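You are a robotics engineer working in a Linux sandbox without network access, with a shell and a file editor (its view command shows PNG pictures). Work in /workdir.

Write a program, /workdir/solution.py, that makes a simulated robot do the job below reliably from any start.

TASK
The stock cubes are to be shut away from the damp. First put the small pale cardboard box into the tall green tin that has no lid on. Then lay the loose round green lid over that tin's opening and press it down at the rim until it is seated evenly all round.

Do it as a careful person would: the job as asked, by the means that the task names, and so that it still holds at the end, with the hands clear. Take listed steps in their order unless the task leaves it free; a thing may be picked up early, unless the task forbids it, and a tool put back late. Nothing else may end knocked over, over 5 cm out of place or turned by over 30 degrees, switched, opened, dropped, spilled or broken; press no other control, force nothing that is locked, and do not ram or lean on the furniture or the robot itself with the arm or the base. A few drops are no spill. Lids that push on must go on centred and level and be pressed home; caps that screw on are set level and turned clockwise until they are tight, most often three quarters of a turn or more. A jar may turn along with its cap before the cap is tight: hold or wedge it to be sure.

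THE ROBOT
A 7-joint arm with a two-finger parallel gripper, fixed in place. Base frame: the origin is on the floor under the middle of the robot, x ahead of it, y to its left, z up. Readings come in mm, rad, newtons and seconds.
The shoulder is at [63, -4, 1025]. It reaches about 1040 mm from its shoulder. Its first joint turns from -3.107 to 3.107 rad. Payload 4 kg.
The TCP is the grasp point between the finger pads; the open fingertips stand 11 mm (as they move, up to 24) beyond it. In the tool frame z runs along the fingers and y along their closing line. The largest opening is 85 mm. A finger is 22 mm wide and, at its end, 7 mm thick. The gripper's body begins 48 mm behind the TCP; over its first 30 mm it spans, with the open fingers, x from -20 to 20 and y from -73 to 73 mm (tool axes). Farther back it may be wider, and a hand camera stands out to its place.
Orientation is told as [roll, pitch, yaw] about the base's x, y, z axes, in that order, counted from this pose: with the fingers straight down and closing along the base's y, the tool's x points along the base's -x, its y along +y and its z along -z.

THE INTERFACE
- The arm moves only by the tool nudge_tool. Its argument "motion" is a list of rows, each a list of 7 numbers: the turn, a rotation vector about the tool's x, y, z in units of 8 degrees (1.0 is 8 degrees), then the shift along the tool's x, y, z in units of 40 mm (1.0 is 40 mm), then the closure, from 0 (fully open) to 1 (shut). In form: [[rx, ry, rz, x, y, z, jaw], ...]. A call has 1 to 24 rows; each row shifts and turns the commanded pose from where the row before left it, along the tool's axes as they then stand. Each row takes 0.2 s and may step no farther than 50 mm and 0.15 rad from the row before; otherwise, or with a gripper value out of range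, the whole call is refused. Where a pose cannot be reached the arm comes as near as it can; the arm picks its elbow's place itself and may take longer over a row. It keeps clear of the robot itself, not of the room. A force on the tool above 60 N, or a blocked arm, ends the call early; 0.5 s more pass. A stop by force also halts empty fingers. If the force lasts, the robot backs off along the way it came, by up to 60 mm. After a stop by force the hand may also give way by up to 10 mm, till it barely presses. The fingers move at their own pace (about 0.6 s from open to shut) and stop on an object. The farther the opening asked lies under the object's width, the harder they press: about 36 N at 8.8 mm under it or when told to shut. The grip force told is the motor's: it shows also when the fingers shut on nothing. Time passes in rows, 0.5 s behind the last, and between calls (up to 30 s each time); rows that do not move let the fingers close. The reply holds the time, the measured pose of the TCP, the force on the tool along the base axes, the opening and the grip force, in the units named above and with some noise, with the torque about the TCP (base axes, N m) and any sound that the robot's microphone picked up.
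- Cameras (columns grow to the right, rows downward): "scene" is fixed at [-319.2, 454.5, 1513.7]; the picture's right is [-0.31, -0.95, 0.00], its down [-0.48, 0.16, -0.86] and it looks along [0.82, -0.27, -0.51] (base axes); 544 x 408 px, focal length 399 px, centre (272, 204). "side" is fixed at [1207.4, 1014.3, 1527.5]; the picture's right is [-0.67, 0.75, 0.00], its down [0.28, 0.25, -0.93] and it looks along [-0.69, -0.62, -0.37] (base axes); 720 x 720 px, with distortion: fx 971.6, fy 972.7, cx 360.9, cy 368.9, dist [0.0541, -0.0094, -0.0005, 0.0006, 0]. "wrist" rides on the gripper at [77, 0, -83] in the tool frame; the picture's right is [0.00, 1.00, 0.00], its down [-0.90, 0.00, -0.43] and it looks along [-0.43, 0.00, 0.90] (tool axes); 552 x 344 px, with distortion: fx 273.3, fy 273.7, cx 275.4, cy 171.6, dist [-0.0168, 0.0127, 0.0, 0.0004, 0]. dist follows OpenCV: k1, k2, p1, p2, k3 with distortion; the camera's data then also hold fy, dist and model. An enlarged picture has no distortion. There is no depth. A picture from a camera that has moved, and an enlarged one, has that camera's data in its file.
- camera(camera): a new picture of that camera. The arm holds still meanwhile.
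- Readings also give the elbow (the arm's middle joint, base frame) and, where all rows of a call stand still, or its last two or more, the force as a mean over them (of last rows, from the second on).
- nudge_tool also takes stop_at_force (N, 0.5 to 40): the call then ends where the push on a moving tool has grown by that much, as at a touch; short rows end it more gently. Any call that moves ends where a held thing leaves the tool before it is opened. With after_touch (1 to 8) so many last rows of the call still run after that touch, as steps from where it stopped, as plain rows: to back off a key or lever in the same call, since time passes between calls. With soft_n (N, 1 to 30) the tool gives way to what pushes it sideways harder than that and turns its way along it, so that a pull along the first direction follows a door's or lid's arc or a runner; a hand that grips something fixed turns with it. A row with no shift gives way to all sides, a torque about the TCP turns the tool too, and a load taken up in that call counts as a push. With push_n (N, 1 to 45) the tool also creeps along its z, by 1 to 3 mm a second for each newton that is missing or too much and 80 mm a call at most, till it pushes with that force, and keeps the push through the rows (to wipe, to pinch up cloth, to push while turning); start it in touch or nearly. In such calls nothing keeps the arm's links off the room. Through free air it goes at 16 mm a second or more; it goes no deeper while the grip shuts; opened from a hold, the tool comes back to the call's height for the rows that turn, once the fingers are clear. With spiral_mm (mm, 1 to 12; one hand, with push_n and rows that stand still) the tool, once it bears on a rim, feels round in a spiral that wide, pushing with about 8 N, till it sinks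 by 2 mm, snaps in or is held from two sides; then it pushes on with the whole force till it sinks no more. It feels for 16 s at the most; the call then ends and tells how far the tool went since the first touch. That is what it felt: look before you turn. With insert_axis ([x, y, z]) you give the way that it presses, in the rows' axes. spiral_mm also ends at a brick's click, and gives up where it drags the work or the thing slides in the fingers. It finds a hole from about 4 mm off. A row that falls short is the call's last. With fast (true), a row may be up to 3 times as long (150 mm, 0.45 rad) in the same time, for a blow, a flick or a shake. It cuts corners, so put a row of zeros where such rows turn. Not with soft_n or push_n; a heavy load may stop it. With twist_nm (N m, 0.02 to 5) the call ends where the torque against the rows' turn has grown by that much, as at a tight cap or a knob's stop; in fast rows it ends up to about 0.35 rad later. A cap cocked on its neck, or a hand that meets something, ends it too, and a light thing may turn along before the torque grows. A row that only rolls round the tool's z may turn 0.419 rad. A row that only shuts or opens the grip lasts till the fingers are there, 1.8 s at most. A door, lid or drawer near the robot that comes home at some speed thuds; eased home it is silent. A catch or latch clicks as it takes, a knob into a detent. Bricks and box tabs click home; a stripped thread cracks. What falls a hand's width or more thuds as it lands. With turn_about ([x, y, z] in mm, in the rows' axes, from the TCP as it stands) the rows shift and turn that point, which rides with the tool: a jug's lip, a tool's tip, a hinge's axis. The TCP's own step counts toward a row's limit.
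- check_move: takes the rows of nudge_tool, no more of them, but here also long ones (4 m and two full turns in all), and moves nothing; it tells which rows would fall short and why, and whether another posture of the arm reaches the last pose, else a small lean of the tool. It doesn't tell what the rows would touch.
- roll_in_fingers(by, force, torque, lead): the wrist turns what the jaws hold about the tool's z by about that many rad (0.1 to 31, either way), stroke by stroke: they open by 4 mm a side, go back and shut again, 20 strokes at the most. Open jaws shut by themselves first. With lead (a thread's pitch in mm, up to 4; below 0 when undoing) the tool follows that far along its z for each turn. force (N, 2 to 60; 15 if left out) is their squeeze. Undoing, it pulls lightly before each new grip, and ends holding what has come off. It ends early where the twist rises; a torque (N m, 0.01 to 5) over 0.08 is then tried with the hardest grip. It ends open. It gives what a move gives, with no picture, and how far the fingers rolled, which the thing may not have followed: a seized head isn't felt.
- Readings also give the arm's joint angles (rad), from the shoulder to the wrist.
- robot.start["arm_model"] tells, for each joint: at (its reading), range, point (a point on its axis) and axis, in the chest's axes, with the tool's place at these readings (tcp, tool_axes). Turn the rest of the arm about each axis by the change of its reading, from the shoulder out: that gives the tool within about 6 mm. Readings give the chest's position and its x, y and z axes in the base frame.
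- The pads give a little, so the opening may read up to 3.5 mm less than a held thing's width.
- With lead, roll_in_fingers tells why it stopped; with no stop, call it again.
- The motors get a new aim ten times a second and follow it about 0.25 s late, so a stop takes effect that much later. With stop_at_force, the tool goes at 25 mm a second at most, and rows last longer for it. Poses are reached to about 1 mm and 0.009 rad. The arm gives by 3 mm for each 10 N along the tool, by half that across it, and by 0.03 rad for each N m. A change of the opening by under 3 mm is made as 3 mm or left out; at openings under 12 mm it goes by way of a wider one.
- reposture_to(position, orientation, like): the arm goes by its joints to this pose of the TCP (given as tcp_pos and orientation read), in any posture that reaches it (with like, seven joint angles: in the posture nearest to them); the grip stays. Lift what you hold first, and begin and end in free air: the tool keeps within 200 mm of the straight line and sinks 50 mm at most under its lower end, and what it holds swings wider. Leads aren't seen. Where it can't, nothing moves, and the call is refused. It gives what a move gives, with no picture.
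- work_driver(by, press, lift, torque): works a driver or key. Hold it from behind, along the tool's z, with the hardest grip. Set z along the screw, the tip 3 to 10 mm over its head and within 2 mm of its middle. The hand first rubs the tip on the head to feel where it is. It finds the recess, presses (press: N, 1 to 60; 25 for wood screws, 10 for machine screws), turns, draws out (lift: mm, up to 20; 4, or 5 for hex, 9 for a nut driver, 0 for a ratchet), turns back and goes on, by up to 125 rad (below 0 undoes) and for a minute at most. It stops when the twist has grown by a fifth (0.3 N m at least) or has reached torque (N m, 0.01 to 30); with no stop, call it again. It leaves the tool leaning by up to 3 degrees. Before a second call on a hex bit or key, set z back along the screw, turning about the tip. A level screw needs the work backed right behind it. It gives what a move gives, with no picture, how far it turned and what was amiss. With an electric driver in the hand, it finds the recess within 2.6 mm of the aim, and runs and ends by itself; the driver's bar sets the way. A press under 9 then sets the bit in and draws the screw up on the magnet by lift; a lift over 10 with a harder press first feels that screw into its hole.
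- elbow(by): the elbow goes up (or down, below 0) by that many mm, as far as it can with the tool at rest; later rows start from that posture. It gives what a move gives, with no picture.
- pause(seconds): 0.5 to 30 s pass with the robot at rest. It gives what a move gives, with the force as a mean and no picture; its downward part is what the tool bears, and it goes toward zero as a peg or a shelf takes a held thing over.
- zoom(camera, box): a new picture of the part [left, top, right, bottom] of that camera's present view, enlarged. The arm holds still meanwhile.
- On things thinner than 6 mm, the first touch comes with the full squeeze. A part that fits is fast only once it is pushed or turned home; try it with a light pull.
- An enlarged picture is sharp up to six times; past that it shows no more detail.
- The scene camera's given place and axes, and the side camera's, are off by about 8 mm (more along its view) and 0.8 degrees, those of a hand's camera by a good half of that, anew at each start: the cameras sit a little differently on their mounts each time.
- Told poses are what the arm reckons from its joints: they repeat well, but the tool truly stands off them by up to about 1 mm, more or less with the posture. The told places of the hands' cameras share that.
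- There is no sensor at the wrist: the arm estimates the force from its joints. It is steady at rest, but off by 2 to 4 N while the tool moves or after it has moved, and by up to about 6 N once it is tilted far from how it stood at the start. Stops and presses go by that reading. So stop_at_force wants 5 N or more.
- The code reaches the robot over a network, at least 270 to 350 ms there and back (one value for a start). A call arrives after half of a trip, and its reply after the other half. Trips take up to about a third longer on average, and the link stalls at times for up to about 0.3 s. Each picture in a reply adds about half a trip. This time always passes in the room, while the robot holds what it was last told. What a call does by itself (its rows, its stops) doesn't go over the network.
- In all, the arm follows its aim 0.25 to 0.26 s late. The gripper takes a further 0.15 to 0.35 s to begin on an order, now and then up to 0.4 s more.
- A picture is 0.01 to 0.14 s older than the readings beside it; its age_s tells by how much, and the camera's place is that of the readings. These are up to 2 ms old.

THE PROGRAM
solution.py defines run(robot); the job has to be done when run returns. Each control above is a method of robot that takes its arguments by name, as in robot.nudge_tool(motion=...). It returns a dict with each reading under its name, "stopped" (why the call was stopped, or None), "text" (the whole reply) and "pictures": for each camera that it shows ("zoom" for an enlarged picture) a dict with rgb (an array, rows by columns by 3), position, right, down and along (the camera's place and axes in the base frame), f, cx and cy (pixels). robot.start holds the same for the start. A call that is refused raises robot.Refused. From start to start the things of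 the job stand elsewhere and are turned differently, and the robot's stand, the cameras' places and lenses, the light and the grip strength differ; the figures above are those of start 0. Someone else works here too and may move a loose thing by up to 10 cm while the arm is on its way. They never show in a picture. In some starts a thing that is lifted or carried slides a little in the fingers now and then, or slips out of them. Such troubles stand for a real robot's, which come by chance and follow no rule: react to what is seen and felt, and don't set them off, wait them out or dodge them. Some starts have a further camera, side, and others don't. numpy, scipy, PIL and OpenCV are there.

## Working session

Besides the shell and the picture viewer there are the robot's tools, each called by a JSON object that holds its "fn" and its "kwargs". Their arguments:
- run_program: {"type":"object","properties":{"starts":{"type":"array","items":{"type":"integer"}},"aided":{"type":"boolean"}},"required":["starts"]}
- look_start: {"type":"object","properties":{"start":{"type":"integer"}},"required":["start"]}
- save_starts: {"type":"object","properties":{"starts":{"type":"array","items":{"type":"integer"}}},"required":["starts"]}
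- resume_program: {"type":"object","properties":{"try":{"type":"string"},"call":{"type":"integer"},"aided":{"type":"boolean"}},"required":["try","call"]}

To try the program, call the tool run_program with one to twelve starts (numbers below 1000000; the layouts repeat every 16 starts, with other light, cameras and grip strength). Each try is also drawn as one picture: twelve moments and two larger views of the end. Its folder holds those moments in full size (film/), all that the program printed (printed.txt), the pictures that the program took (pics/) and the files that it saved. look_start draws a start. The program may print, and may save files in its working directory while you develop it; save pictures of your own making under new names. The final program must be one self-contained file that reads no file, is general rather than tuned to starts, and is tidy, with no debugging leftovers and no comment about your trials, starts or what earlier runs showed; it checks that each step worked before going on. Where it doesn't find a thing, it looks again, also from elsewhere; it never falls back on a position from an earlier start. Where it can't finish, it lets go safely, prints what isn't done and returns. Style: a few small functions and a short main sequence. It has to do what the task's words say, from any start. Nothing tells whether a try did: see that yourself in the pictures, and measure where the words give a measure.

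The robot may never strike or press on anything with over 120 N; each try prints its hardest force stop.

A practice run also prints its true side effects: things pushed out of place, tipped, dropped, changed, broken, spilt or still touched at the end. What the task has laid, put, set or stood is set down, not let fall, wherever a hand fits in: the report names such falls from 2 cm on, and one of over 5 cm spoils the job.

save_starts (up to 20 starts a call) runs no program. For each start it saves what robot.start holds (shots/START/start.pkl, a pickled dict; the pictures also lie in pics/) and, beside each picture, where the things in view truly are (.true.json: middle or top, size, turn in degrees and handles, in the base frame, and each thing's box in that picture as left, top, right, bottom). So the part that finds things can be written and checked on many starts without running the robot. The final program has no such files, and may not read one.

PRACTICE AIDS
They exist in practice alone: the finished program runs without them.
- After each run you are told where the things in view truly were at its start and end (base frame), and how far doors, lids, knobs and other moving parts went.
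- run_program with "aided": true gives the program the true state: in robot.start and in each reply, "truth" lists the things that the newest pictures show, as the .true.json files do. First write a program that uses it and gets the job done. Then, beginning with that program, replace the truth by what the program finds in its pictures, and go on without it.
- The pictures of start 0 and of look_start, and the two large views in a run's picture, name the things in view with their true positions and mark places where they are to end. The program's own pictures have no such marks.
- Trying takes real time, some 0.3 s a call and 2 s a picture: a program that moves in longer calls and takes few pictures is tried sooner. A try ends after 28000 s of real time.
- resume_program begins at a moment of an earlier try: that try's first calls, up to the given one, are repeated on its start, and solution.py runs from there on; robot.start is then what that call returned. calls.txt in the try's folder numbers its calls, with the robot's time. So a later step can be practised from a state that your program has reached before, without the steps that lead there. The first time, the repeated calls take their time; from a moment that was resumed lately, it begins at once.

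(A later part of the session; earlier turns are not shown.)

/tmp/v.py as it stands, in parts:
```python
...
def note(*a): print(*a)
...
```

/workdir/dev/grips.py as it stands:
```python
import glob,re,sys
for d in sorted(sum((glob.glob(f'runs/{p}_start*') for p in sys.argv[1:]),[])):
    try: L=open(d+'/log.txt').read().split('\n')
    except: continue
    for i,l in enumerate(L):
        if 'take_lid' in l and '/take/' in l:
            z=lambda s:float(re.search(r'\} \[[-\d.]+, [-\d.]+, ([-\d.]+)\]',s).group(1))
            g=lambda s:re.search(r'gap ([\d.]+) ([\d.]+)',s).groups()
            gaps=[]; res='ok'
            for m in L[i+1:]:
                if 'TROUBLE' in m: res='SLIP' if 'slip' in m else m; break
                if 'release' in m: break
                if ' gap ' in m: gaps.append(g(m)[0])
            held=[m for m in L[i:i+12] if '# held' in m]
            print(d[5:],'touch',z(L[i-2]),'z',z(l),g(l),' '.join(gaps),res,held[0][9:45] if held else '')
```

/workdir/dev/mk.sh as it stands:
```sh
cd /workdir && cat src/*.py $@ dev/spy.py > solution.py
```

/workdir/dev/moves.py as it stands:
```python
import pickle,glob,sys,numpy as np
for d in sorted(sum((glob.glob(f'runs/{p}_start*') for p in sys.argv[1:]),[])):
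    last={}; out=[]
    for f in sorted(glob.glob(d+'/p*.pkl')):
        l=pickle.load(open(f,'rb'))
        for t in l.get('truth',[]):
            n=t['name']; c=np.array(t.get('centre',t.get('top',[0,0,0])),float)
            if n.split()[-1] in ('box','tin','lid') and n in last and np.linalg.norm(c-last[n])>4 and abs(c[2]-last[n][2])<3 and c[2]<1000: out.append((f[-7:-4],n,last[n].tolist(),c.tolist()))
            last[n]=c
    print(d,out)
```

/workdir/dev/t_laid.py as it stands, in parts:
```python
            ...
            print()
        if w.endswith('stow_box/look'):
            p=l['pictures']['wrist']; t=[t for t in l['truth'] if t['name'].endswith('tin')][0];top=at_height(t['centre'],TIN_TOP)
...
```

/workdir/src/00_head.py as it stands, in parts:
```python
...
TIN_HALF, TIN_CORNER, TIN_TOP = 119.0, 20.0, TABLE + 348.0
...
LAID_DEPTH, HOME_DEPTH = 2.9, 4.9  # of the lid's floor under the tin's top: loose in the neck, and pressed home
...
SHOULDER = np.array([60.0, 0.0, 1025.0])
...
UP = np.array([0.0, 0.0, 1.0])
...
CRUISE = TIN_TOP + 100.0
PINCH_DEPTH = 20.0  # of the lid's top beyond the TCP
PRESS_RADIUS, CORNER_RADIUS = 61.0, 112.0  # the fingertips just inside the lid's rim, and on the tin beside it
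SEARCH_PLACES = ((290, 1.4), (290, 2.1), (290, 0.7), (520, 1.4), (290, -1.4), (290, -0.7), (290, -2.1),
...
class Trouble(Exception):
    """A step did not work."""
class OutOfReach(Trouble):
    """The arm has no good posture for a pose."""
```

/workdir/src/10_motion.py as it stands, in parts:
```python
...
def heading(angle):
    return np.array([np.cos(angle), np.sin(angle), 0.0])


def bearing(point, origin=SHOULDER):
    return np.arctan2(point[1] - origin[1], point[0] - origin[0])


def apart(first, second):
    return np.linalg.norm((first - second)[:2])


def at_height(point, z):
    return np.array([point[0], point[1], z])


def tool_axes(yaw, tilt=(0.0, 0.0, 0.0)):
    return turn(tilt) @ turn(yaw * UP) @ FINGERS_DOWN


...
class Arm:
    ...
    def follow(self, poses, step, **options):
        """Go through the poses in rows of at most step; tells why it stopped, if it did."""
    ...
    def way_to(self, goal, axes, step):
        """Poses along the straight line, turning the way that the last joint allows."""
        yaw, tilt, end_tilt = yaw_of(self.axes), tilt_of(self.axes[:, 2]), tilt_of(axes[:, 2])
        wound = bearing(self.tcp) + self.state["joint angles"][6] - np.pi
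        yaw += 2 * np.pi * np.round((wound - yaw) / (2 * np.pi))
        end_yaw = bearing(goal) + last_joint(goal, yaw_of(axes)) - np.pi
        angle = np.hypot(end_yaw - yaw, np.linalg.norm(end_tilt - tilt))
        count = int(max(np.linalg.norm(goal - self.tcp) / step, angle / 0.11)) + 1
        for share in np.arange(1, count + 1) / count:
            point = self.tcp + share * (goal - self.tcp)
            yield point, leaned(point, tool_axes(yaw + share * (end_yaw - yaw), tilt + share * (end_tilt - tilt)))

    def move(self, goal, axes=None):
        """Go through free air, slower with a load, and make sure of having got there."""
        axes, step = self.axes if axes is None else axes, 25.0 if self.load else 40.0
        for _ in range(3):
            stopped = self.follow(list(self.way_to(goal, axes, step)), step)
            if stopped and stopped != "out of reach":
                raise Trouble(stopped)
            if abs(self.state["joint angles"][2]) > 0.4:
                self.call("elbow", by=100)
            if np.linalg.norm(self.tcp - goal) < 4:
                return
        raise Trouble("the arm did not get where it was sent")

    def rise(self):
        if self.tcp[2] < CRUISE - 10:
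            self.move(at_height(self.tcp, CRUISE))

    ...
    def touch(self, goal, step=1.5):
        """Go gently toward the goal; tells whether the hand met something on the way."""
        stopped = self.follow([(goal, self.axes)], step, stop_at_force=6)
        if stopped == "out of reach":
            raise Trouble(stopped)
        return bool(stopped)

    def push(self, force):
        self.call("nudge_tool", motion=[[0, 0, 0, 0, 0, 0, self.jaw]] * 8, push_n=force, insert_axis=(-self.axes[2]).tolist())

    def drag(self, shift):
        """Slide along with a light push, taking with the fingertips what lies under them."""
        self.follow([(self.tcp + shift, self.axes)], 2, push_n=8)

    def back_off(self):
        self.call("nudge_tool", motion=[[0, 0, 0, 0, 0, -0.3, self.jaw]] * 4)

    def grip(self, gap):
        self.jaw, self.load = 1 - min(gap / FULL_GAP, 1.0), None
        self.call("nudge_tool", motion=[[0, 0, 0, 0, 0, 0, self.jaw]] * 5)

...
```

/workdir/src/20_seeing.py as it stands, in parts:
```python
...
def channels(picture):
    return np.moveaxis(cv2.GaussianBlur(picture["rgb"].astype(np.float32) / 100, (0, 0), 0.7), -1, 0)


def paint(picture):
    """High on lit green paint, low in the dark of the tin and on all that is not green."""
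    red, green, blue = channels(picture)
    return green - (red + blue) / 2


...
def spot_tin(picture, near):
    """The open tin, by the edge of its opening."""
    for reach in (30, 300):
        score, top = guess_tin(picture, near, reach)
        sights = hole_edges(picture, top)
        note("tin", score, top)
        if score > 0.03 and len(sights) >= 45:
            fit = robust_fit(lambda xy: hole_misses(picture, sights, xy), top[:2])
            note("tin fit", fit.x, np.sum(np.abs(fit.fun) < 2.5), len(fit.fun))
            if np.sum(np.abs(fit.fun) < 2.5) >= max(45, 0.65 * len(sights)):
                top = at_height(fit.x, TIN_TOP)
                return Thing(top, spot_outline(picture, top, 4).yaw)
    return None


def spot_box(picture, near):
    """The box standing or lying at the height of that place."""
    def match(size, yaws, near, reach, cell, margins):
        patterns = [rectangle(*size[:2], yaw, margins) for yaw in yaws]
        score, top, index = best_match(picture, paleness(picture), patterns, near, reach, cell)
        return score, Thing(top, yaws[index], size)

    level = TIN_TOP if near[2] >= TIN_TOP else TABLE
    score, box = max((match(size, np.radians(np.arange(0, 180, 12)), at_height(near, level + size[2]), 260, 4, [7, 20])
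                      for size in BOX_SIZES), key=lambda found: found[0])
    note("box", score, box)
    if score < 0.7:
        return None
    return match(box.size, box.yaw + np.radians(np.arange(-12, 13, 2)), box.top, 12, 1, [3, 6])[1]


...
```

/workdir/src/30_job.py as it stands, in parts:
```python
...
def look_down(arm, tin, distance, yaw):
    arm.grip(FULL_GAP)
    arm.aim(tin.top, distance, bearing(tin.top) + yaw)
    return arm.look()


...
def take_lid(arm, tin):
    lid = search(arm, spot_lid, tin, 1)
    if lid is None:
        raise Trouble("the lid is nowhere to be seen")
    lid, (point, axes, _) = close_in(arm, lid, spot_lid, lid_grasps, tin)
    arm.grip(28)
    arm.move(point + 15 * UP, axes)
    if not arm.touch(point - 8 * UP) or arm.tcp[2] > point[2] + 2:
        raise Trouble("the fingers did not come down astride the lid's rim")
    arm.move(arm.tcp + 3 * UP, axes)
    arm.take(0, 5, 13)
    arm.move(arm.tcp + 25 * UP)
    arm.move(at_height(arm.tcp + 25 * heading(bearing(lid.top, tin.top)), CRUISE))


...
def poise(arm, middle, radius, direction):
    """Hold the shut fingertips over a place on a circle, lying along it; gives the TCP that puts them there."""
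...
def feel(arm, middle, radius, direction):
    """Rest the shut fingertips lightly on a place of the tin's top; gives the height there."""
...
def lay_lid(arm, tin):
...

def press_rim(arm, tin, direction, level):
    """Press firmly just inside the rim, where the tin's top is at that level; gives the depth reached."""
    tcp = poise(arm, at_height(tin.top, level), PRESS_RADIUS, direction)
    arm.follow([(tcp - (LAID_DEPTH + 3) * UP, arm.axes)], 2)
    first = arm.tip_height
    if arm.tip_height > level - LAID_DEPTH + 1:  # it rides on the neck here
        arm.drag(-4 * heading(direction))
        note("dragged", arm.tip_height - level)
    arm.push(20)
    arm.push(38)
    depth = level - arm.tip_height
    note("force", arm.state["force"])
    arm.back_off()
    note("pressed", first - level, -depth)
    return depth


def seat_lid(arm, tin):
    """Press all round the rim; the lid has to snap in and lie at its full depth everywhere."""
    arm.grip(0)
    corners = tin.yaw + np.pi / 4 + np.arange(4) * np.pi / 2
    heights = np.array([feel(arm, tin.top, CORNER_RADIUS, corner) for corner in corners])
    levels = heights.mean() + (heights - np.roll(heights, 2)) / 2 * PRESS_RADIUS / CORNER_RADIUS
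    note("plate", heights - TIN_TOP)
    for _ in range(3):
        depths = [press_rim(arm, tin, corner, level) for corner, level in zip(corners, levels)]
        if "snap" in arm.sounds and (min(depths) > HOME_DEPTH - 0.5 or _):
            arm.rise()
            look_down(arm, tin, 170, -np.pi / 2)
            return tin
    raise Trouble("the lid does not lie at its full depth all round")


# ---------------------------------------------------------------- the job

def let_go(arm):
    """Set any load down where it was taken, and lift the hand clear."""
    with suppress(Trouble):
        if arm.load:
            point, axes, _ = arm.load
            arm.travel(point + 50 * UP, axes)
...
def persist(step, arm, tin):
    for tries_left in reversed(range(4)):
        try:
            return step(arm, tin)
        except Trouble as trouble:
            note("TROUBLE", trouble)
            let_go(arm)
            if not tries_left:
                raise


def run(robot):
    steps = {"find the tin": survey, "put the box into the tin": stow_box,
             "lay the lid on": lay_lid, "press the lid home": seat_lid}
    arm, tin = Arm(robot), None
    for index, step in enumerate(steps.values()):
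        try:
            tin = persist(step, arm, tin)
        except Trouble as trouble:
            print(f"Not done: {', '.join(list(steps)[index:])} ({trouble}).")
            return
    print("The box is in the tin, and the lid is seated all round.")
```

```bash
cd /workdir && python - <<'E'
import re
def sub(f,a,b):
    s=open(f).read(); assert s.count(a)==1,(f,a,s.count(a)); open(f,'w').write(s.replace(a,b))
H,M,S,J=['src/00_head.py','src/10_motion.py','src/20_seeing.py','src/30_job.py']
sub(H,"PINCH_DEPTH = 20.0","PINCH_DEPTH = 19.0")
sub(H,"PRESS_RADIUS, CORNER_RADIUS = 61.0, 112.0","PRESS_RADIUS, CORNER_RADIUS = 57.0, 112.0")
sub(M,'''def at_height(point, z):
    return np.array([point[0], point[1], z])
''','''def at_height(point, z):
    return np.array([point[0], point[1], z])


def polar(point):
    return np.array([apart(point, SHOULDER), bearing(point), point[2]])
''')
sub(M,'"""Poses along the straight line, turning the way that the last joint allows."""','"""Poses along an arc round the shoulder, turning the way that the last joint allows."""')
sub(M,'''            point = self.tcp + share * (goal - self.tcp)
''','''            radius, direction, z = polar(self.tcp) + share * (polar(goal) - polar(self.tcp))
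            point = at_height(SHOULDER + radius * heading(direction), z)
''')
sub(M,'raise Trouble("the arm did not get where it was sent")','raise OutOfReach("the arm did not get where it was sent")')
sub(S,'''    red, green, blue = channels(picture)
    return (2 * np.minimum(red, green) + blue) / 3
''','''    red, green, blue = colours = channels(picture)
    return (2 * np.minimum(red, green) + blue) / 3 / np.percentile(colours.max(0), 95)
''')
sub(S,'''            note("tin fit", fit.x, np.sum(np.abs(fit.fun) < 2.5), len(fit.fun))
            if np.sum(np.abs(fit.fun) < 2.5) >= max(45, 0.65 * len(sights)):''','''            note("tin fit", fit.x, np.sum(np.abs(fit.fun) < 5), len(fit.fun))
            if np.sum(np.abs(fit.fun) < 5) >= max(45, 0.6 * len(sights)):''')
sub(S,'''    score, box = max((match(size, np.radians(np.arange(0, 180, 12)), at_height(near, level + size[2]), 260, 4, [7, 20])
''','''    reach = (picture["position"][2] - level) / 2.2
    score, box = max((match(size, np.radians(np.arange(0, 180, 12)), at_height(near, level + size[2]), reach, 4, [7, 20])
''')
sub(S,"if score < 0.7:","if score < 0.36:")
sub(J,'''    if not arm.touch(point - 8 * UP) or arm.tcp[2] > point[2] + 2:
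        raise Trouble("the fingers did not come down astride the lid's rim")
    arm.move(arm.tcp + 3 * UP, axes)
''','''    if arm.touch(point) and arm.tcp[2] > point[2] + 2:
        raise Trouble("the fingers did not come down astride the lid's rim")
''')
s=open(J).read()
a=s.index('def press_rim'); b=s.index('# ---------------------------------------------------------------- the job')
s=s[:a]+'''def press_rim(arm, tin, direction, level):
    """Press firmly just inside the rim, where the tin's top is at that level; gives the depth that stays."""
    tcp = poise(arm, at_height(tin.top, level), PRESS_RADIUS, direction)
    arm.follow([(tcp - (HOME_DEPTH + 1) * UP, arm.axes)], 2)
    first = arm.tip_height
    if level - arm.tip_height < LAID_DEPTH - 1:  # it rides on the neck here
        arm.drag(-4 * heading(direction))
        note("dragged", arm.tip_height - level)
    for force in (20, 45, 5):
        arm.push(force)
        note("force", arm.state["force"]) if force == 45 else None
        if level - arm.tip_height > HOME_DEPTH + 5:
            raise Trouble("the lid is not where it was seen")
    depth = level - arm.tip_height
    arm.back_off()
    note("pressed", first - level, -depth)
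    return depth


def seat_lid(arm, tin):
    """Press all round the rim, till the lid stays at its full depth everywhere."""
    arm.grip(0)
    corners = tin.yaw + np.pi / 4 + np.arange(4) * np.pi / 2
    heights = np.array([feel(arm, tin.top, CORNER_RADIUS, corner) for corner in corners])
    levels = heights.mean() + (heights - np.roll(heights, 2)) / 2 * PRESS_RADIUS / CORNER_RADIUS
    note("plate", heights - TIN_TOP)
    for _ in range(2):
        depths = [press_rim(arm, tin, corner, level) for corner, level in zip(corners, levels)]
        if min(depths) > (LAID_DEPTH + HOME_DEPTH) / 2:
            arm.rise()
            look_down(arm, tin, 170, -np.pi / 2)
            return tin
    raise Trouble("the lid does not lie at its full depth all round")


def shut_tin(arm, tin):
    return seat_lid(arm, lay_lid(arm, tin))


'''+s[b:]
s=s.replace('''    steps = {"find the tin": survey, "put the box into the tin": stow_box,
             "lay the lid on": lay_lid, "press the lid home": seat_lid}''','''    steps = {"find the tin": survey, "put the box into the tin": stow_box, "seat the lid on the tin": shut_tin}''')
s=s.replace("reversed(range(4))","reversed(range(8))")
open(J,'w').write(s)
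E
sh dev/mk.sh
```

```text
(no output)
```

{"fn": "run_program", "kwargs": {"starts": [40,41,42,43,44,45,46,47], "aided": true}}

```text
start 40: the program ran to its end; ended at 800 s after 349 calls; force stops 0; side effects: old tin/cap on the floor; picture: runs/061_start40/film.png
truly, at the start (base frame, mm): stock cube box middle [687.0, 169.0, 756.0], turned -117.0 degrees; stained cracker tin middle [507.0, 330.0, 894.0], turned -22.0 degrees
truly, at the end (base frame, mm): stock cube box middle [512.0, 328.0, 736.0], turned -36.0 degrees; stained cracker tin middle [507.0, 330.0, 894.0], turned -22.0 degrees
truly, parts that move: dial turns from 0 (shut) to 355 (open) degrees: 0 at the start, 0 to 0 on the way, 0 at the end
Not done: seat the lid on the tin (the lid is nowhere to be seen).

start 41: the program ran to its end; ended at 260 s after 125 calls; force stops 0; side effects: none; picture: runs/061_start41/film.png
truly, at the start (base frame, mm): stock cube box middle [798.0, 116.0, 756.0], turned -28.0 degrees; stained cracker tin middle [566.0, 330.0, 895.0], turned -54.0 degrees
truly, at the end (base frame, mm): stock cube box middle [564.0, 332.0, 761.0], turned -30.0 degrees; stained cracker tin middle [566.0, 330.0, 895.0], turned -54.0 degrees; stained tin lid middle [565.0, 328.0, 1068.0], turned 105.0 degrees
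truly, parts that move: dial turns from 0 (shut) to 355 (open) degrees: 0 at the start, 0 to 0 on the way, 0 at the end; kitchen scale tare button slides from 0 (shut) to 2 (open) mm: -0 at the start, -0 to -0 on the way, -0 at the end
The box is in the tin, and the lid is seated all round.

start 42: the program ran to its end; ended at 261 s after 124 calls; force stops 0; side effects: none; picture: runs/061_start42/film.png
truly, at the start (base frame, mm): stock cube box middle [710.0, 215.0, 758.0], turned -75.0 degrees; stained cracker tin middle [432.0, 276.0, 894.0], turned 46.0 degrees
truly, at the end (base frame, mm): stock cube box middle [412.0, 288.0, 760.0], turned -28.0 degrees; stained cracker tin middle [432.0, 277.0, 894.0], turned 46.0 degrees; stained tin lid middle [432.0, 277.0, 1066.0], turned 101.0 degrees
truly, parts that move: dial turns from 0 (shut) to 355 (open) degrees: 0 at the start, 0 to 0 on the way, 0 at the end
The box is in the tin, and the lid is seated all round.

start 43: the program ran to its end; ended at 299 s after 143 calls; force stops 0; side effects: none; picture: runs/061_start43/film.png
truly, at the start (base frame, mm): stock cube box middle [716.0, 1.0, 756.0], turned -83.0 degrees; stained cracker tin middle [595.0, 293.0, 895.0], turned -60.0 degrees
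truly, at the end (base frame, mm): stock cube box middle [608.0, 284.0, 761.0], turned -33.0 degrees; stained cracker tin middle [595.0, 293.0, 895.0], turned -60.0 degrees; stained tin lid middle [594.0, 292.0, 1068.0], turned 102.0 degrees
truly, parts that move: dial turns from 0 (shut) to 355 (open) degrees: 0 at the start, 0 to 0 on the way, 0 at the end
The box is in the tin, and the lid is seated all round.

start 44: the program ran to its end; ended at 374 s after 182 calls; force stops 0; side effects: none; picture: runs/061_start44/film.png
truly, at the start (base frame, mm): stock cube box middle [631.0, 129.0, 756.0], turned 152.0 degrees; stained cracker tin middle [462.0, 310.0, 894.0], turned 86.0 degrees
truly, at the end (base frame, mm): stock cube box middle [467.0, 308.0, 736.0], turned 155.0 degrees; stained cracker tin middle [462.0, 311.0, 894.0], turned 86.0 degrees; stained tin lid middle [462.0, 311.0, 1066.0], turned 113.0 degrees
truly, parts that move: dial turns from 0 (shut) to 355 (open) degrees: 0 at the start, 0 to 0 on the way, 0 at the end
The box is in the tin, and the lid is seated all round.

start 45: the program ran to its end; ended at 262 s after 124 calls; force stops 0; side effects: none; picture: runs/061_start45/film.png
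truly, at the start (base frame, mm): stock cube box middle [587.0, 24.0, 756.0], turned -62.0 degrees; stained cracker tin middle [507.0, 244.0, 894.0], turned -54.0 degrees
truly, at the end (base frame, mm): stock cube box middle [504.0, 246.0, 760.0], turned -37.0 degrees; stained cracker tin middle [507.0, 244.0, 894.0], turned -54.0 degrees; stained tin lid middle [507.0, 244.0, 1066.0], turned 104.0 degrees
truly, parts that move: dial turns from 0 (shut) to 355 (open) degrees: 0 at the start, 0 to 0 on the way, 0 at the end
The box is in the tin, and the lid is seated all round.

start 46: the program ran to its end; ended at 258 s after 123 calls; force stops 0; side effects: none; picture: runs/061_start46/film.png
truly, at the start (base frame, mm): stock cube box middle [760.0, 213.0, 756.0], turned -159.0 degrees; stained cracker tin middle [418.0, 346.0, 894.0], turned 83.0 degrees
truly, at the end (base frame, mm): stock cube box middle [414.0, 344.0, 760.0], turned 162.0 degrees; stained cracker tin middle [418.0, 346.0, 894.0], turned 83.0 degrees; stained tin lid middle [418.0, 346.0, 1066.0], turned 105.0 degrees
truly, parts that move: dial turns from 0 (shut) to 355 (open) degrees: 0 at the start, 0 to 0 on the way, 0 at the end
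The box is in the tin, and the lid is seated all round.

start 47: the program ran to its end; ended at 1443 s after 621 calls; force stops 0; side effects: none; picture: runs/061_start47/film.png
truly, at the start (base frame, mm): stock cube box middle [637.0, 173.0, 756.0], turned 145.0 degrees; stained cracker tin middle [465.0, 342.0, 894.0], turned -30.0 degrees
truly, at the end (base frame, mm): stock cube box middle [468.0, 340.0, 760.0], turned 155.0 degrees; stained cracker tin middle [465.0, 342.0, 894.0], turned -31.0 degrees; stained tin lid middle [466.0, 350.0, 1069.0], turned 110.0 degrees
truly, parts that move: dial turns from 0 (shut) to 355 (open) degrees: 0 at the start, 0 to 0 on the way, 0 at the end
Not done: seat the lid on the tin (the lid would not come to lie over the opening).
```

```bash
cd /workdir && python dev/rep.py 061; python dev/moves.py 061; python dev/grips.py 061
```

```text
40: t0.28 (95/95) cal 0.95 b0.78 room30 b0.83 {thud@24} | TROUBLE the load slipped out of the fingers b0.8 room31 b0.86 | TROUBLE the load slipped out of the fingers b0.8 room34 b0.9 | TROUBLE the load slipped out of the fingers b0.77 room38 b0.88 {thud@63} | TROUBLE the load slipped out of the fingers b0.63 room32 b0.41 t0.1 (66/72) {thud@83} | inside 0.14129798 on 0.04/0.49(82,22) l0.3 (72/120) room73 l0.34 (114/114) {thud@104} | TROUBLE the load slipped out of the fingers on 0.04/0.45(81,22) l0.03 l0.02 l0.02 l0.02 l0.03 l0.02 l0.03 l0.04 l0.02 l0.01 l0.01 l0.04 | TROUBLE the lid is nowhere to be seen OUTLINE 0.31 [ 2. -6. 0.] on 0.04/0.45(81,28) l0.03 l0.02 l0.02 l0.01 l0.03 l0.02 l0.03 l0.06 l0.01 l0.01 l0.01 l0.04 | TROUBLE the lid is nowhere to be seen on 0.04/0.47(82,22) l0.03 l0.02 l0.02 l0.02 l0.03 l0.02 l0.03 l0.05 l0.02 l0.01 l0.01 l0.04 | TROUBLE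 the lid is nowhere to be seen on 0.04/0.47(82,22) l0.03 l0.02 l0.02 l0.02 l0.03 l0.02 l0.03 l0.05 l0.01 l0.01 l0.01 l0.04 | TROUBLE the lid is nowhere to be seen on 0.04/0.46(82,22) l0.03 l0.02 l0.02 l0.02 l0.03 l0.02 l0.03 l0.05 l0.01 l0.01 l0.01 l0.04 | TROUBLE the lid is nowhere to be seen on 0.04/0.47(82,22) l0.04 l0.02 l0.02 l0.02 l0.03 l0.02 l0.03 l0.04 l0.02 l0.01 l0.01 l0.03 | TROUBLE the lid is nowhere to be seen on 0.04/0.47(82,21) l0.03 l0.02 l0.02 l0.03 l0.03 l0.02 l0.03 l0.05 l0.01 l0.01 l0.01 l0.04 | TROUBLE the lid is nowhere to be seen END [325 537 724] 0
41: t0.18 (64/73) t0.34 (75/111) cal 0.87 b0.65 room52 b0.57 t0.2 (89/90) {thud@32} | inside 0.10368776 on 0.04/0.38(-14,-76) l0.33 (84/120) room104 l0.33 (112/112) held 9.7 -0.3 -2.6 -0.3 -0.3 30 44 t0.06 (55/56) laid 6.2 on 0.16/0.15(0,0) T[564 328 1070] plate 1.1 -0.1 0.2 0.5 F4 {snap@97} -3.0>-5.0 F5 -4.5>-4.4 F6 -4.3>-4.3 F8 -4.9>-5.4 END [565 328 1068] 1
42: t0.44 (120/120) cal 0.96 b0.62 room32 b0.55 t0.22 (96/96) {thud@34} | inside 0.09538801 on 0.06/0.46(75,2) l0.35 (99/120) room90 l0.34 (112/112) held 5.3 -0.2 -2.5 0.8 0.5 35 45 t0.08 (66/66) laid 5.2 on 0.14/0.16(-2,0) T[431 276 1068] plate -0.4 -0.2 -0.2 -0.4 F2 {snap@96} -3.0>-4.9 F5 -4.9>-5.0 F5 -5.1>-5.2 F4 -4.8>-4.9 END [432 277 1066] 0
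43: t0.42 (71/120) t0.42 (71/120) t0.37 (72/120) cal 0.87 b0.75 room106 b0.81 t0.25 (107/107) {thud@33} | inside 0.10749214 on 0.03/0.44(-16,-74) l0.34 (119/120) room139 l0.34 (115/115) | TROUBLE the load slipped out of the fingers on 0.04/0.47(-16,-74) l0.34 (116/120) room141 l0.33 (114/114) held 11.9 -0.5 0.4 -1.7 0.4 53 64 t0.09 (74/74) laid 5.3 on 0.13/0.17(0,0) T[593 292 1070] plate 1.1 -0.2 -0.2 0.4 F3 {snap@115} -3.3>-5.0 F3 -4.2>-4.5 F1 -4.2>-4.4 F5 -5.0>-5.2 END [594 292 1068] 1
44: t0.45 (115/120) t0.41 (114/120) cal 0.92 b0.61 room32 b0.71 {thud@26} | TROUBLE the load slipped out of the fingers b0.75 room37 b0.6 | TROUBLE the load slipped out of the fingers b0.75 room37 b0.6 | TROUBLE the fingers met something on the way down to the box b0.68 room40 b0.64 t0.16 (66/68) {thud@71} | inside 0.03922401 on 0.06/0.58(58,48) l0.32 (78/120) room71 l0.35 (114/114) | TROUBLE the load slipped out of the fingers on 0.06/0.57(58,48) l0.32 (84/120) room77 l0.35 (113/113) held 16. -1.4 -5.3 0.2 -0.6 42 60 t0.1 (76/76) laid 7.2 on 0.16/0.2(-2,2) T[460 312 1070] plate -0.2 -0.1 -0.1 -0.5 | dragged -2.87 F4 {snap@153} -0.6>-4.8 F6 -4.7>-5.0 F4 -4.8>-4.8 F3 -4.5>-4.7 END [462 311 1066] 0
45: t0.4 (91/120) cal 0.91 b0.68 room48 b0.78 t0.26 (105/105) {thud@33} | inside 0.085598536 on 0.04/0.49(75,-12) l0.33 (65/120) room112 l0.34 (115/115) held 4.2 -0.5 -6.7 -1. 0.2 32 46 t0.1 (69/71) laid 5.0 on 0.16/0.19(0,0) T[507 244 1068] plate -0.5 -0.5 -0.5 -0.7 F5 {snap@96} -3.1>-5.0 F6 -4.8>-5.0 F3 -5.0>-5.0 F4 -4.8>-4.9 END [507 244 1066] 0
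46: t0.32 (116/116) cal 0.96 b0.63 room37 b0.62 t0.24 (104/105) {thud@32} | inside 0.082791105 on 0.06/0.47(-60,-48) l0.32 (69/120) room59 l0.34 (112/112) held 11.8 -0.4 -0.1 -1. -0.1 57 65 t0.09 (75/76) laid 6.3 on 0.14/0.14(0,0) T[418 346 1068] plate -0.1 -0.3 -0.1 -0.2 F2 {snap@95} -3.1>-4.8 F6 -4.8>-4.8 F4 -4.7>-4.8 F1 -4.7>-4.5 END [418 346 1066] 0
47: t0.25 (103/103) cal 0.83 b0.63 room40 b0.58 t0.21 (106/106) {thud@31} | inside 0.0787286 on 0.03/0.4(75,16) l0.31 (114/120) room89 l0.32 (112/114) held 13.2 -1.4 -1.3 -1.9 0.2 51 63 t0.07 (68/69) laid 5.2 on 0.13/0.17(-3,6) T[463 347 1069] on 0.13/0.17(-2,4) T[464 346 1069] plate -0.7 -0.6 -0.6 -1.2 | dragged 0.87 F3 0.8>0.5 | dragged -1.54 F12 -1.4>-1.5 | TROUBLE the lid is not where it was seen on 0.05/0.15(88,10) on 0.12/0.13(0,12) T[465 351 1069] on 0.12/0.15(0,12) T[466 350 1069] on 0.12/0.14(0,12) T[466 350 1069] on 0.13/0.17(0,12) T[466 350 1069] | TROUBLE the lid would not come to lie over the opening on 0.12/0.15(0,10) T[466 350 1069] on 0.13/0.16(0,12) T[466 350 1069] on 0.13/0.15(0,12) T[466 350 1069] on 0.12/0.14(0,10) T[466 350 1069] on 0.12/0.15(0,12) T[466 350 1069] | TROUBLE the lid would not come to lie over the opening on 0.13/0.14(0,12) T[466 350 1069] on 0.14/0.15(0,12) T[466 350 1069] on 0.13/0.14(0,12) T[466 350 1069] on 0.12/0.14(0,12) T[466 350 1069] on 0.12/0.15(0,10) T[466 350 1069] | TROUBLE the lid would not come to lie over the opening on 0.14/0.15(0,12) T[466 350 1069] on 0.13/0.14(0,10) T[466 350 1069] on 0.13/0.15(0,12) T[466 350 1069] on 0.13/0.14(0,10) T[466 350 1069] on 0.12/0.14(0,10) T[466 350 1069] | TROUBLE the lid would not come to lie over the opening on 0.13/0.15(0,10) T[466 350 1069] on 0.13/0.14(0,10) T[466 350 1069] on 0.12/0.14(0,10) T[466 350 1069] on 0.13/0.14(0,10) T[466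 350 1069] on 0.12/0.13(0,10) T[466 350 1069] | TROUBLE the lid would not come to lie over the opening on 0.13/0.14(0,10) T[466 350 1069] on 0.13/0.15(0,10) T[466 350 1069] on 0.13/0.15(0,12) T[466 350 1069] on 0.14/0.16(0,10) T[466 350 1069] on 0.12/0.14(0,10) T[466 350 1069] | TROUBLE the lid would not come to lie over the opening on 0.13/0.14(0,12) T[466 350 1069] on 0.13/0.15(0,10) T[466 350 1069] on 0.13/0.15(0,12) T[466 350 1069] on 0.12/0.13(0,12) T[466 350 1069] on 0.13/0.15(0,10) T[466 350 1069] | TROUBLE the lid would not come to lie over the opening END [466 350 1069] 7
runs/061_start40 [('042', 'stock cube box', [687.0, 170.0, 756.0], [697.0, 186.0, 756.0]), ('055', 'stock cube box', [697.0, 186.0, 756.0], [705.0, 196.0, 756.0])]
runs/061_start41 []
runs/061_start42 []
runs/061_start43 [('064', 'stained tin lid', [325.0, 537.0, 724.0], [311.0, 524.0, 724.0])]
runs/061_start44 [('056', 'stock cube box', [657.0, 172.0, 732.0], [711.0, 217.0, 732.0]), ('102', 'stained tin lid', [255.0, 537.0, 724.0], [246.0, 528.0, 724.0])]
runs/061_start45 []
runs/061_start46 []
runs/061_start47 []
061_start40 touch 761.7 z 746.0 ('7.0', '20.2') 6.6 0.0 SLIP 
061_start41 touch 762.5 z 745.7 ('7.2', '42.7') 6.7 6.7 6.7 6.7 6.7 6.7 ok  [ 9.7 -0.3 -2.6] [-0.3 -0.3] 30 44 
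061_start42 touch 761.5 z 746.0 ('10.1', '40.0') 10.1 10.1 10.1 10.1 10.1 10.1 10.1 ok  [ 5.3 -0.2 -2.5] [0.8 0.5] 35 45 [ 
061_start43 touch 761.3 z 746.7 ('7.1', '39.6') 7.1 0.0 SLIP 
061_start43 touch 761.2 z 746.2 ('7.1', '39.4') 6.9 7.1 7.1 7.1 7.1 7.1 ok  [11.9 -0.5  0.4] [-1.7  0.4] 53 64 
061_start44 touch 761.2 z 746.8 ('9.6', '27.7') 9.1 0.0 SLIP 
061_start44 touch 761.7 z 746.1 ('7.7', '27.7') 7.2 7.2 7.2 7.2 7.2 7.2 7.2 ok  [16.  -1.4 -5.3] [ 0.2 -0.6] 42 60 
061_start45 touch 760.0 z 747.1 ('7.2', '43.3') 7.2 7.2 6.8 6.8 6.8 7.2 ok  [ 4.2 -0.5 -6.7] [-1.   0.2] 32 46 
061_start46 touch 762.4 z 746.6 ('10.4', '27.1') 10.0 10.0 10.0 10.0 10.0 10.0 ok  [11.8 -0.4 -0.1] [-1.  -0.1] 57 65 
061_start47 touch 761.7 z 745.7 ('9.9', '31.6') 9.6 9.3 8.7 8.4 8.4 8.4 ok  [13.2 -1.4 -1.3] [-1.9  0.2] 51 63 
```

```bash
cd /workdir && for s in 40 44 43; do echo == $s; grep -B4 "TROUBLE the load\|TROUBLE the fingers met" runs/061_start$s/log.txt | grep -v "^--" | sed 's/persist\///; s/nudge //; s/J \[[^]]*\]//; s/stow_box\///; s/shut_tin\/lay_lid\///' | cut -c1-215 | grep -v "  # [bgl]"; done
```

```text
== 40
21 40.5 take_box/move {'motion': 2} [685.8, 169.0, 821.8] [-0.003, 0.251, -2.061] F [-1.7, 1.2, 3.7] gap 56.2 0.1   
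22 43.9 take_box/touch {'motion': 12, 'stop_at_force': 6} [685.8, 169.4, 777.0] [-0.003, 0.251, -2.063] F [0.2, 1.7, 3.4] gap 56.6 0.1   
23 47.0 take_box/take/grip {'motion': 5} [686.1, 169.5, 777.4] [-0.002, 0.251, -2.061] F [0.0, 1.5, 3.4] gap 23.8 19.6   
24 50.3 take_box/rise/move {'motion': 16} [686.4, 170.4, 1069.0] [-0.007, 0.248, -2.064] F [-2.6, 2.4, 2.0] gap 17.2 0.0  stopped in row 13: the held thing left the tool; the commanded pose is ['heard: thud']
   # TROUBLE the load slipped out of the fingers
34 73.2 take_box/move {'motion': 2} [686.2, 171.3, 821.3] [0.0, 0.244, -2.059] F [-1.3, 1.8, 4.6] gap 56.6 0.1   
35 76.5 take_box/touch {'motion': 12, 'stop_at_force': 6} [686.2, 171.5, 776.6] [0.0, 0.244, -2.059] F [0.7, 2.8, 4.3] gap 56.6 0.0   
36 78.8 take_box/take/grip {'motion': 5} [686.2, 171.3, 777.2] [0.002, 0.244, -2.059] F [0.9, 2.8, 3.9] gap 23.8 19.1   
37 80.3 take_box/rise/move {'motion': 16} [686.4, 171.1, 882.6] [0.009, 0.25, -2.059] F [-2.5, 1.9, 2.5] gap 14.0 0.0  stopped in row 5: the held thing left the tool; the commanded pose is  
   # TROUBLE the load slipped out of the fingers
47 104.4 take_box/move {'motion': 2} [696.9, 186.2, 822.1] [0.004, 0.246, -2.059] F [-1.1, 0.8, 4.3] gap 56.2 0.1   
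48 107.7 take_box/touch {'motion': 12, 'stop_at_force': 6} [697.0, 186.4, 777.2] [0.004, 0.246, -2.059] F [-3.1, 1.9, 3.3] gap 56.2 0.1   
49 110.2 take_box/take/grip {'motion': 5} [697.3, 186.6, 777.6] [0.004, 0.246, -2.059] F [-2.7, 1.5, 3.1] gap 23.8 19.7   
50 112.0 take_box/rise/move {'motion': 16} [696.8, 186.0, 881.6] [0.009, 0.247, -2.06] F [-1.9, 1.7, 3.4] gap 16.8 0.0  stopped in row 5: the held thing left the tool; the commanded pose is  
   # TROUBLE the load slipped out of the fingers
60 135.8 take_box/move {'motion': 2} [704.4, 198.0, 821.7] [0.0, 0.246, -2.033] F [-1.3, 2.6, 4.1] gap 56.6 0.2   
61 139.1 take_box/touch {'motion': 12, 'stop_at_force': 6} [704.9, 197.8, 776.6] [-0.002, 0.246, -2.033] F [0.7, 0.8, 2.9] gap 56.6 0.0   
62 141.6 take_box/take/grip {'motion': 5} [704.8, 197.9, 777.5] [-0.002, 0.248, -2.026] F [0.6, 1.9, 4.0] gap 23.8 19.6   
63 144.4 take_box/rise/move {'motion': 16} [703.9, 197.4, 1035.7] [0.002, 0.253, -2.03] F [-1.2, 2.8, 1.1] gap 16.0 0.1  stopped in row 11: the held thing left the tool; the commanded pose is ['heard: thud']
   # TROUBLE the load slipped out of the fingers
101 228.8 take_lid/touch {'motion': 11, 'stop_at_force': 6} [288.3, 463.7, 745.7] [-0.002, 0.0, -0.454] F [-1.4, 1.8, 3.3] gap 28.1 0.1   
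102 231.1 take_lid/take/grip {'motion': 5} [288.3, 463.8, 746.0] [0.0, 0.0, -0.454] F [-2.0, 2.3, 3.2] gap 7.0 20.2   
103 232.5 take_lid/move {'motion': 2} [288.1, 463.3, 770.9] [-0.002, 0.0, -0.454] F [-0.7, 0.9, 0.6] gap 6.6 20.0   
104 235.1 take_lid/move {'motion': 16} [279.1, 472.9, 981.0] [-0.002, 0.0, -0.454] F [-0.9, 0.7, 3.5] gap 0.0 16.1  stopped in row 9: the held thing left the tool; the commanded pose is  ['heard: thud']
   # TROUBLE the load slipped out of the fingers
== 44
23 36.8 take_box/move {'motion': 2} [636.9, 126.1, 821.5] [-0.005, -0.003, 2.651] F [0.0, 0.3, 1.5] gap 56.0 0.2   
24 40.0 take_box/touch {'motion': 12, 'stop_at_force': 6} [636.9, 126.0, 777.1] [-0.005, -0.003, 2.651] F [2.4, -0.4, 0.6] gap 56.0 0.1   
25 42.5 take_box/take/grip {'motion': 5} [637.0, 125.9, 777.4] [-0.005, -0.003, 2.651] F [2.3, -0.3, 0.6] gap 23.7 21.8   
26 46.3 take_box/rise/move {'motion': 16} [636.7, 127.3, 1130.1] [-0.019, 0.017, 2.649] F [1.0, 1.1, 0.0] gap 17.3 0.1  stopped in row 15: the held thing left the tool; the commanded pose is ['heard: thud']
   # TROUBLE the load slipped out of the fingers
36 62.9 take_box/move {'motion': 2} [660.2, 170.9, 787.0] [-0.001, -0.255, 2.653] F [0.5, 0.9, 2.9] gap 85.1 0.1   
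37 66.1 take_box/touch {'motion': 12, 'stop_at_force': 6} [659.9, 171.0, 741.8] [-0.001, -0.255, 2.653] F [0.8, 1.5, 0.6] gap 85.1 0.1   
38 68.8 take_box/take/grip {'motion': 5} [659.7, 171.4, 743.4] [0.0, -0.251, 2.653] F [1.6, 1.2, 1.9] gap 71.5 21.3   
39 70.5 take_box/rise/move {'motion': 17} [659.4, 170.6, 848.0] [-0.004, -0.248, 2.653] F [1.1, 0.3, 0.4] gap 65.6 0.1  stopped in row 5: the held thing left the tool; the commanded pose is  
   # TROUBLE the load slipped out of the fingers
48 86.9 take_box/grip {'motion': 5} [658.6, 171.5, 831.9] [-0.009, -0.253, 2.655] F [1.5, 0.6, 0.6] gap 85.1 0.1   
49 88.1 take_box/move {'motion': 2} [659.2, 171.2, 786.3] [0.002, -0.248, 2.651] F [0.2, 0.3, 0.0] gap 85.1 0.0   
50 91.1 take_box/touch {'motion': 12, 'stop_at_force': 6} [659.7, 171.7, 756.8] [0.0, -0.246, 2.653] F [0.2, 0.3, 1.8] gap 85.1 0.1  stopped in row 10: the force on the tool changed by as much as was ask 
51 92.2 take_box/move {'motion': 1} [658.6, 171.3, 762.1] [0.002, -0.248, 2.651] F [0.4, -0.1, 0.7] gap 85.1 0.0   
   # TROUBLE the fingers met something on the way down to the box
88 168.7 take_lid/touch {'motion': 10, 'stop_at_force': 6} [228.2, 461.4, 746.7] [-0.002, 0.0, -0.351] F [0.3, 0.5, 0.3] gap 28.5 0.1   
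89 171.0 take_lid/take/grip {'motion': 5} [228.2, 461.4, 746.8] [0.0, 0.0, -0.351] F [0.8, 0.0, 0.8] gap 9.6 27.7   
90 172.2 take_lid/move {'motion': 2} [227.9, 461.9, 772.1] [-0.002, 0.0, -0.351] F [0.0, 0.3, -0.3] gap 9.1 28.2   
91 173.8 take_lid/move {'motion': 16} [224.4, 465.0, 858.1] [0.0, 0.0, -0.351] F [0.8, -0.2, 0.5] gap 0.0 22.8  stopped in row 4: the held thing left the tool; the commanded pose is  
   # TROUBLE the load slipped out of the fingers
== 43
51 98.6 take_lid/touch {'motion': 10, 'stop_at_force': 6} [290.1, 461.3, 746.2] [0.002, -0.002, -0.464] F [0.5, 0.8, 1.1] gap 27.6 0.1   
52 100.9 take_lid/take/grip {'motion': 5} [290.1, 461.5, 746.7] [0.005, -0.002, -0.462] F [0.3, 1.3, 1.1] gap 7.1 39.6   
53 102.2 take_lid/move {'motion': 2} [289.6, 461.0, 770.9] [0.002, -0.002, -0.464] F [0.0, 0.9, -0.6] gap 7.1 39.9   
54 104.0 take_lid/move {'motion': 16} [285.0, 466.0, 879.1] [0.004, -0.002, -0.464] F [0.9, 1.9, -1.1] gap 0.0 31.7  stopped in row 5: the held thing left the tool; the commanded pose is  
   # TROUBLE the load slipped out of the fingers
```

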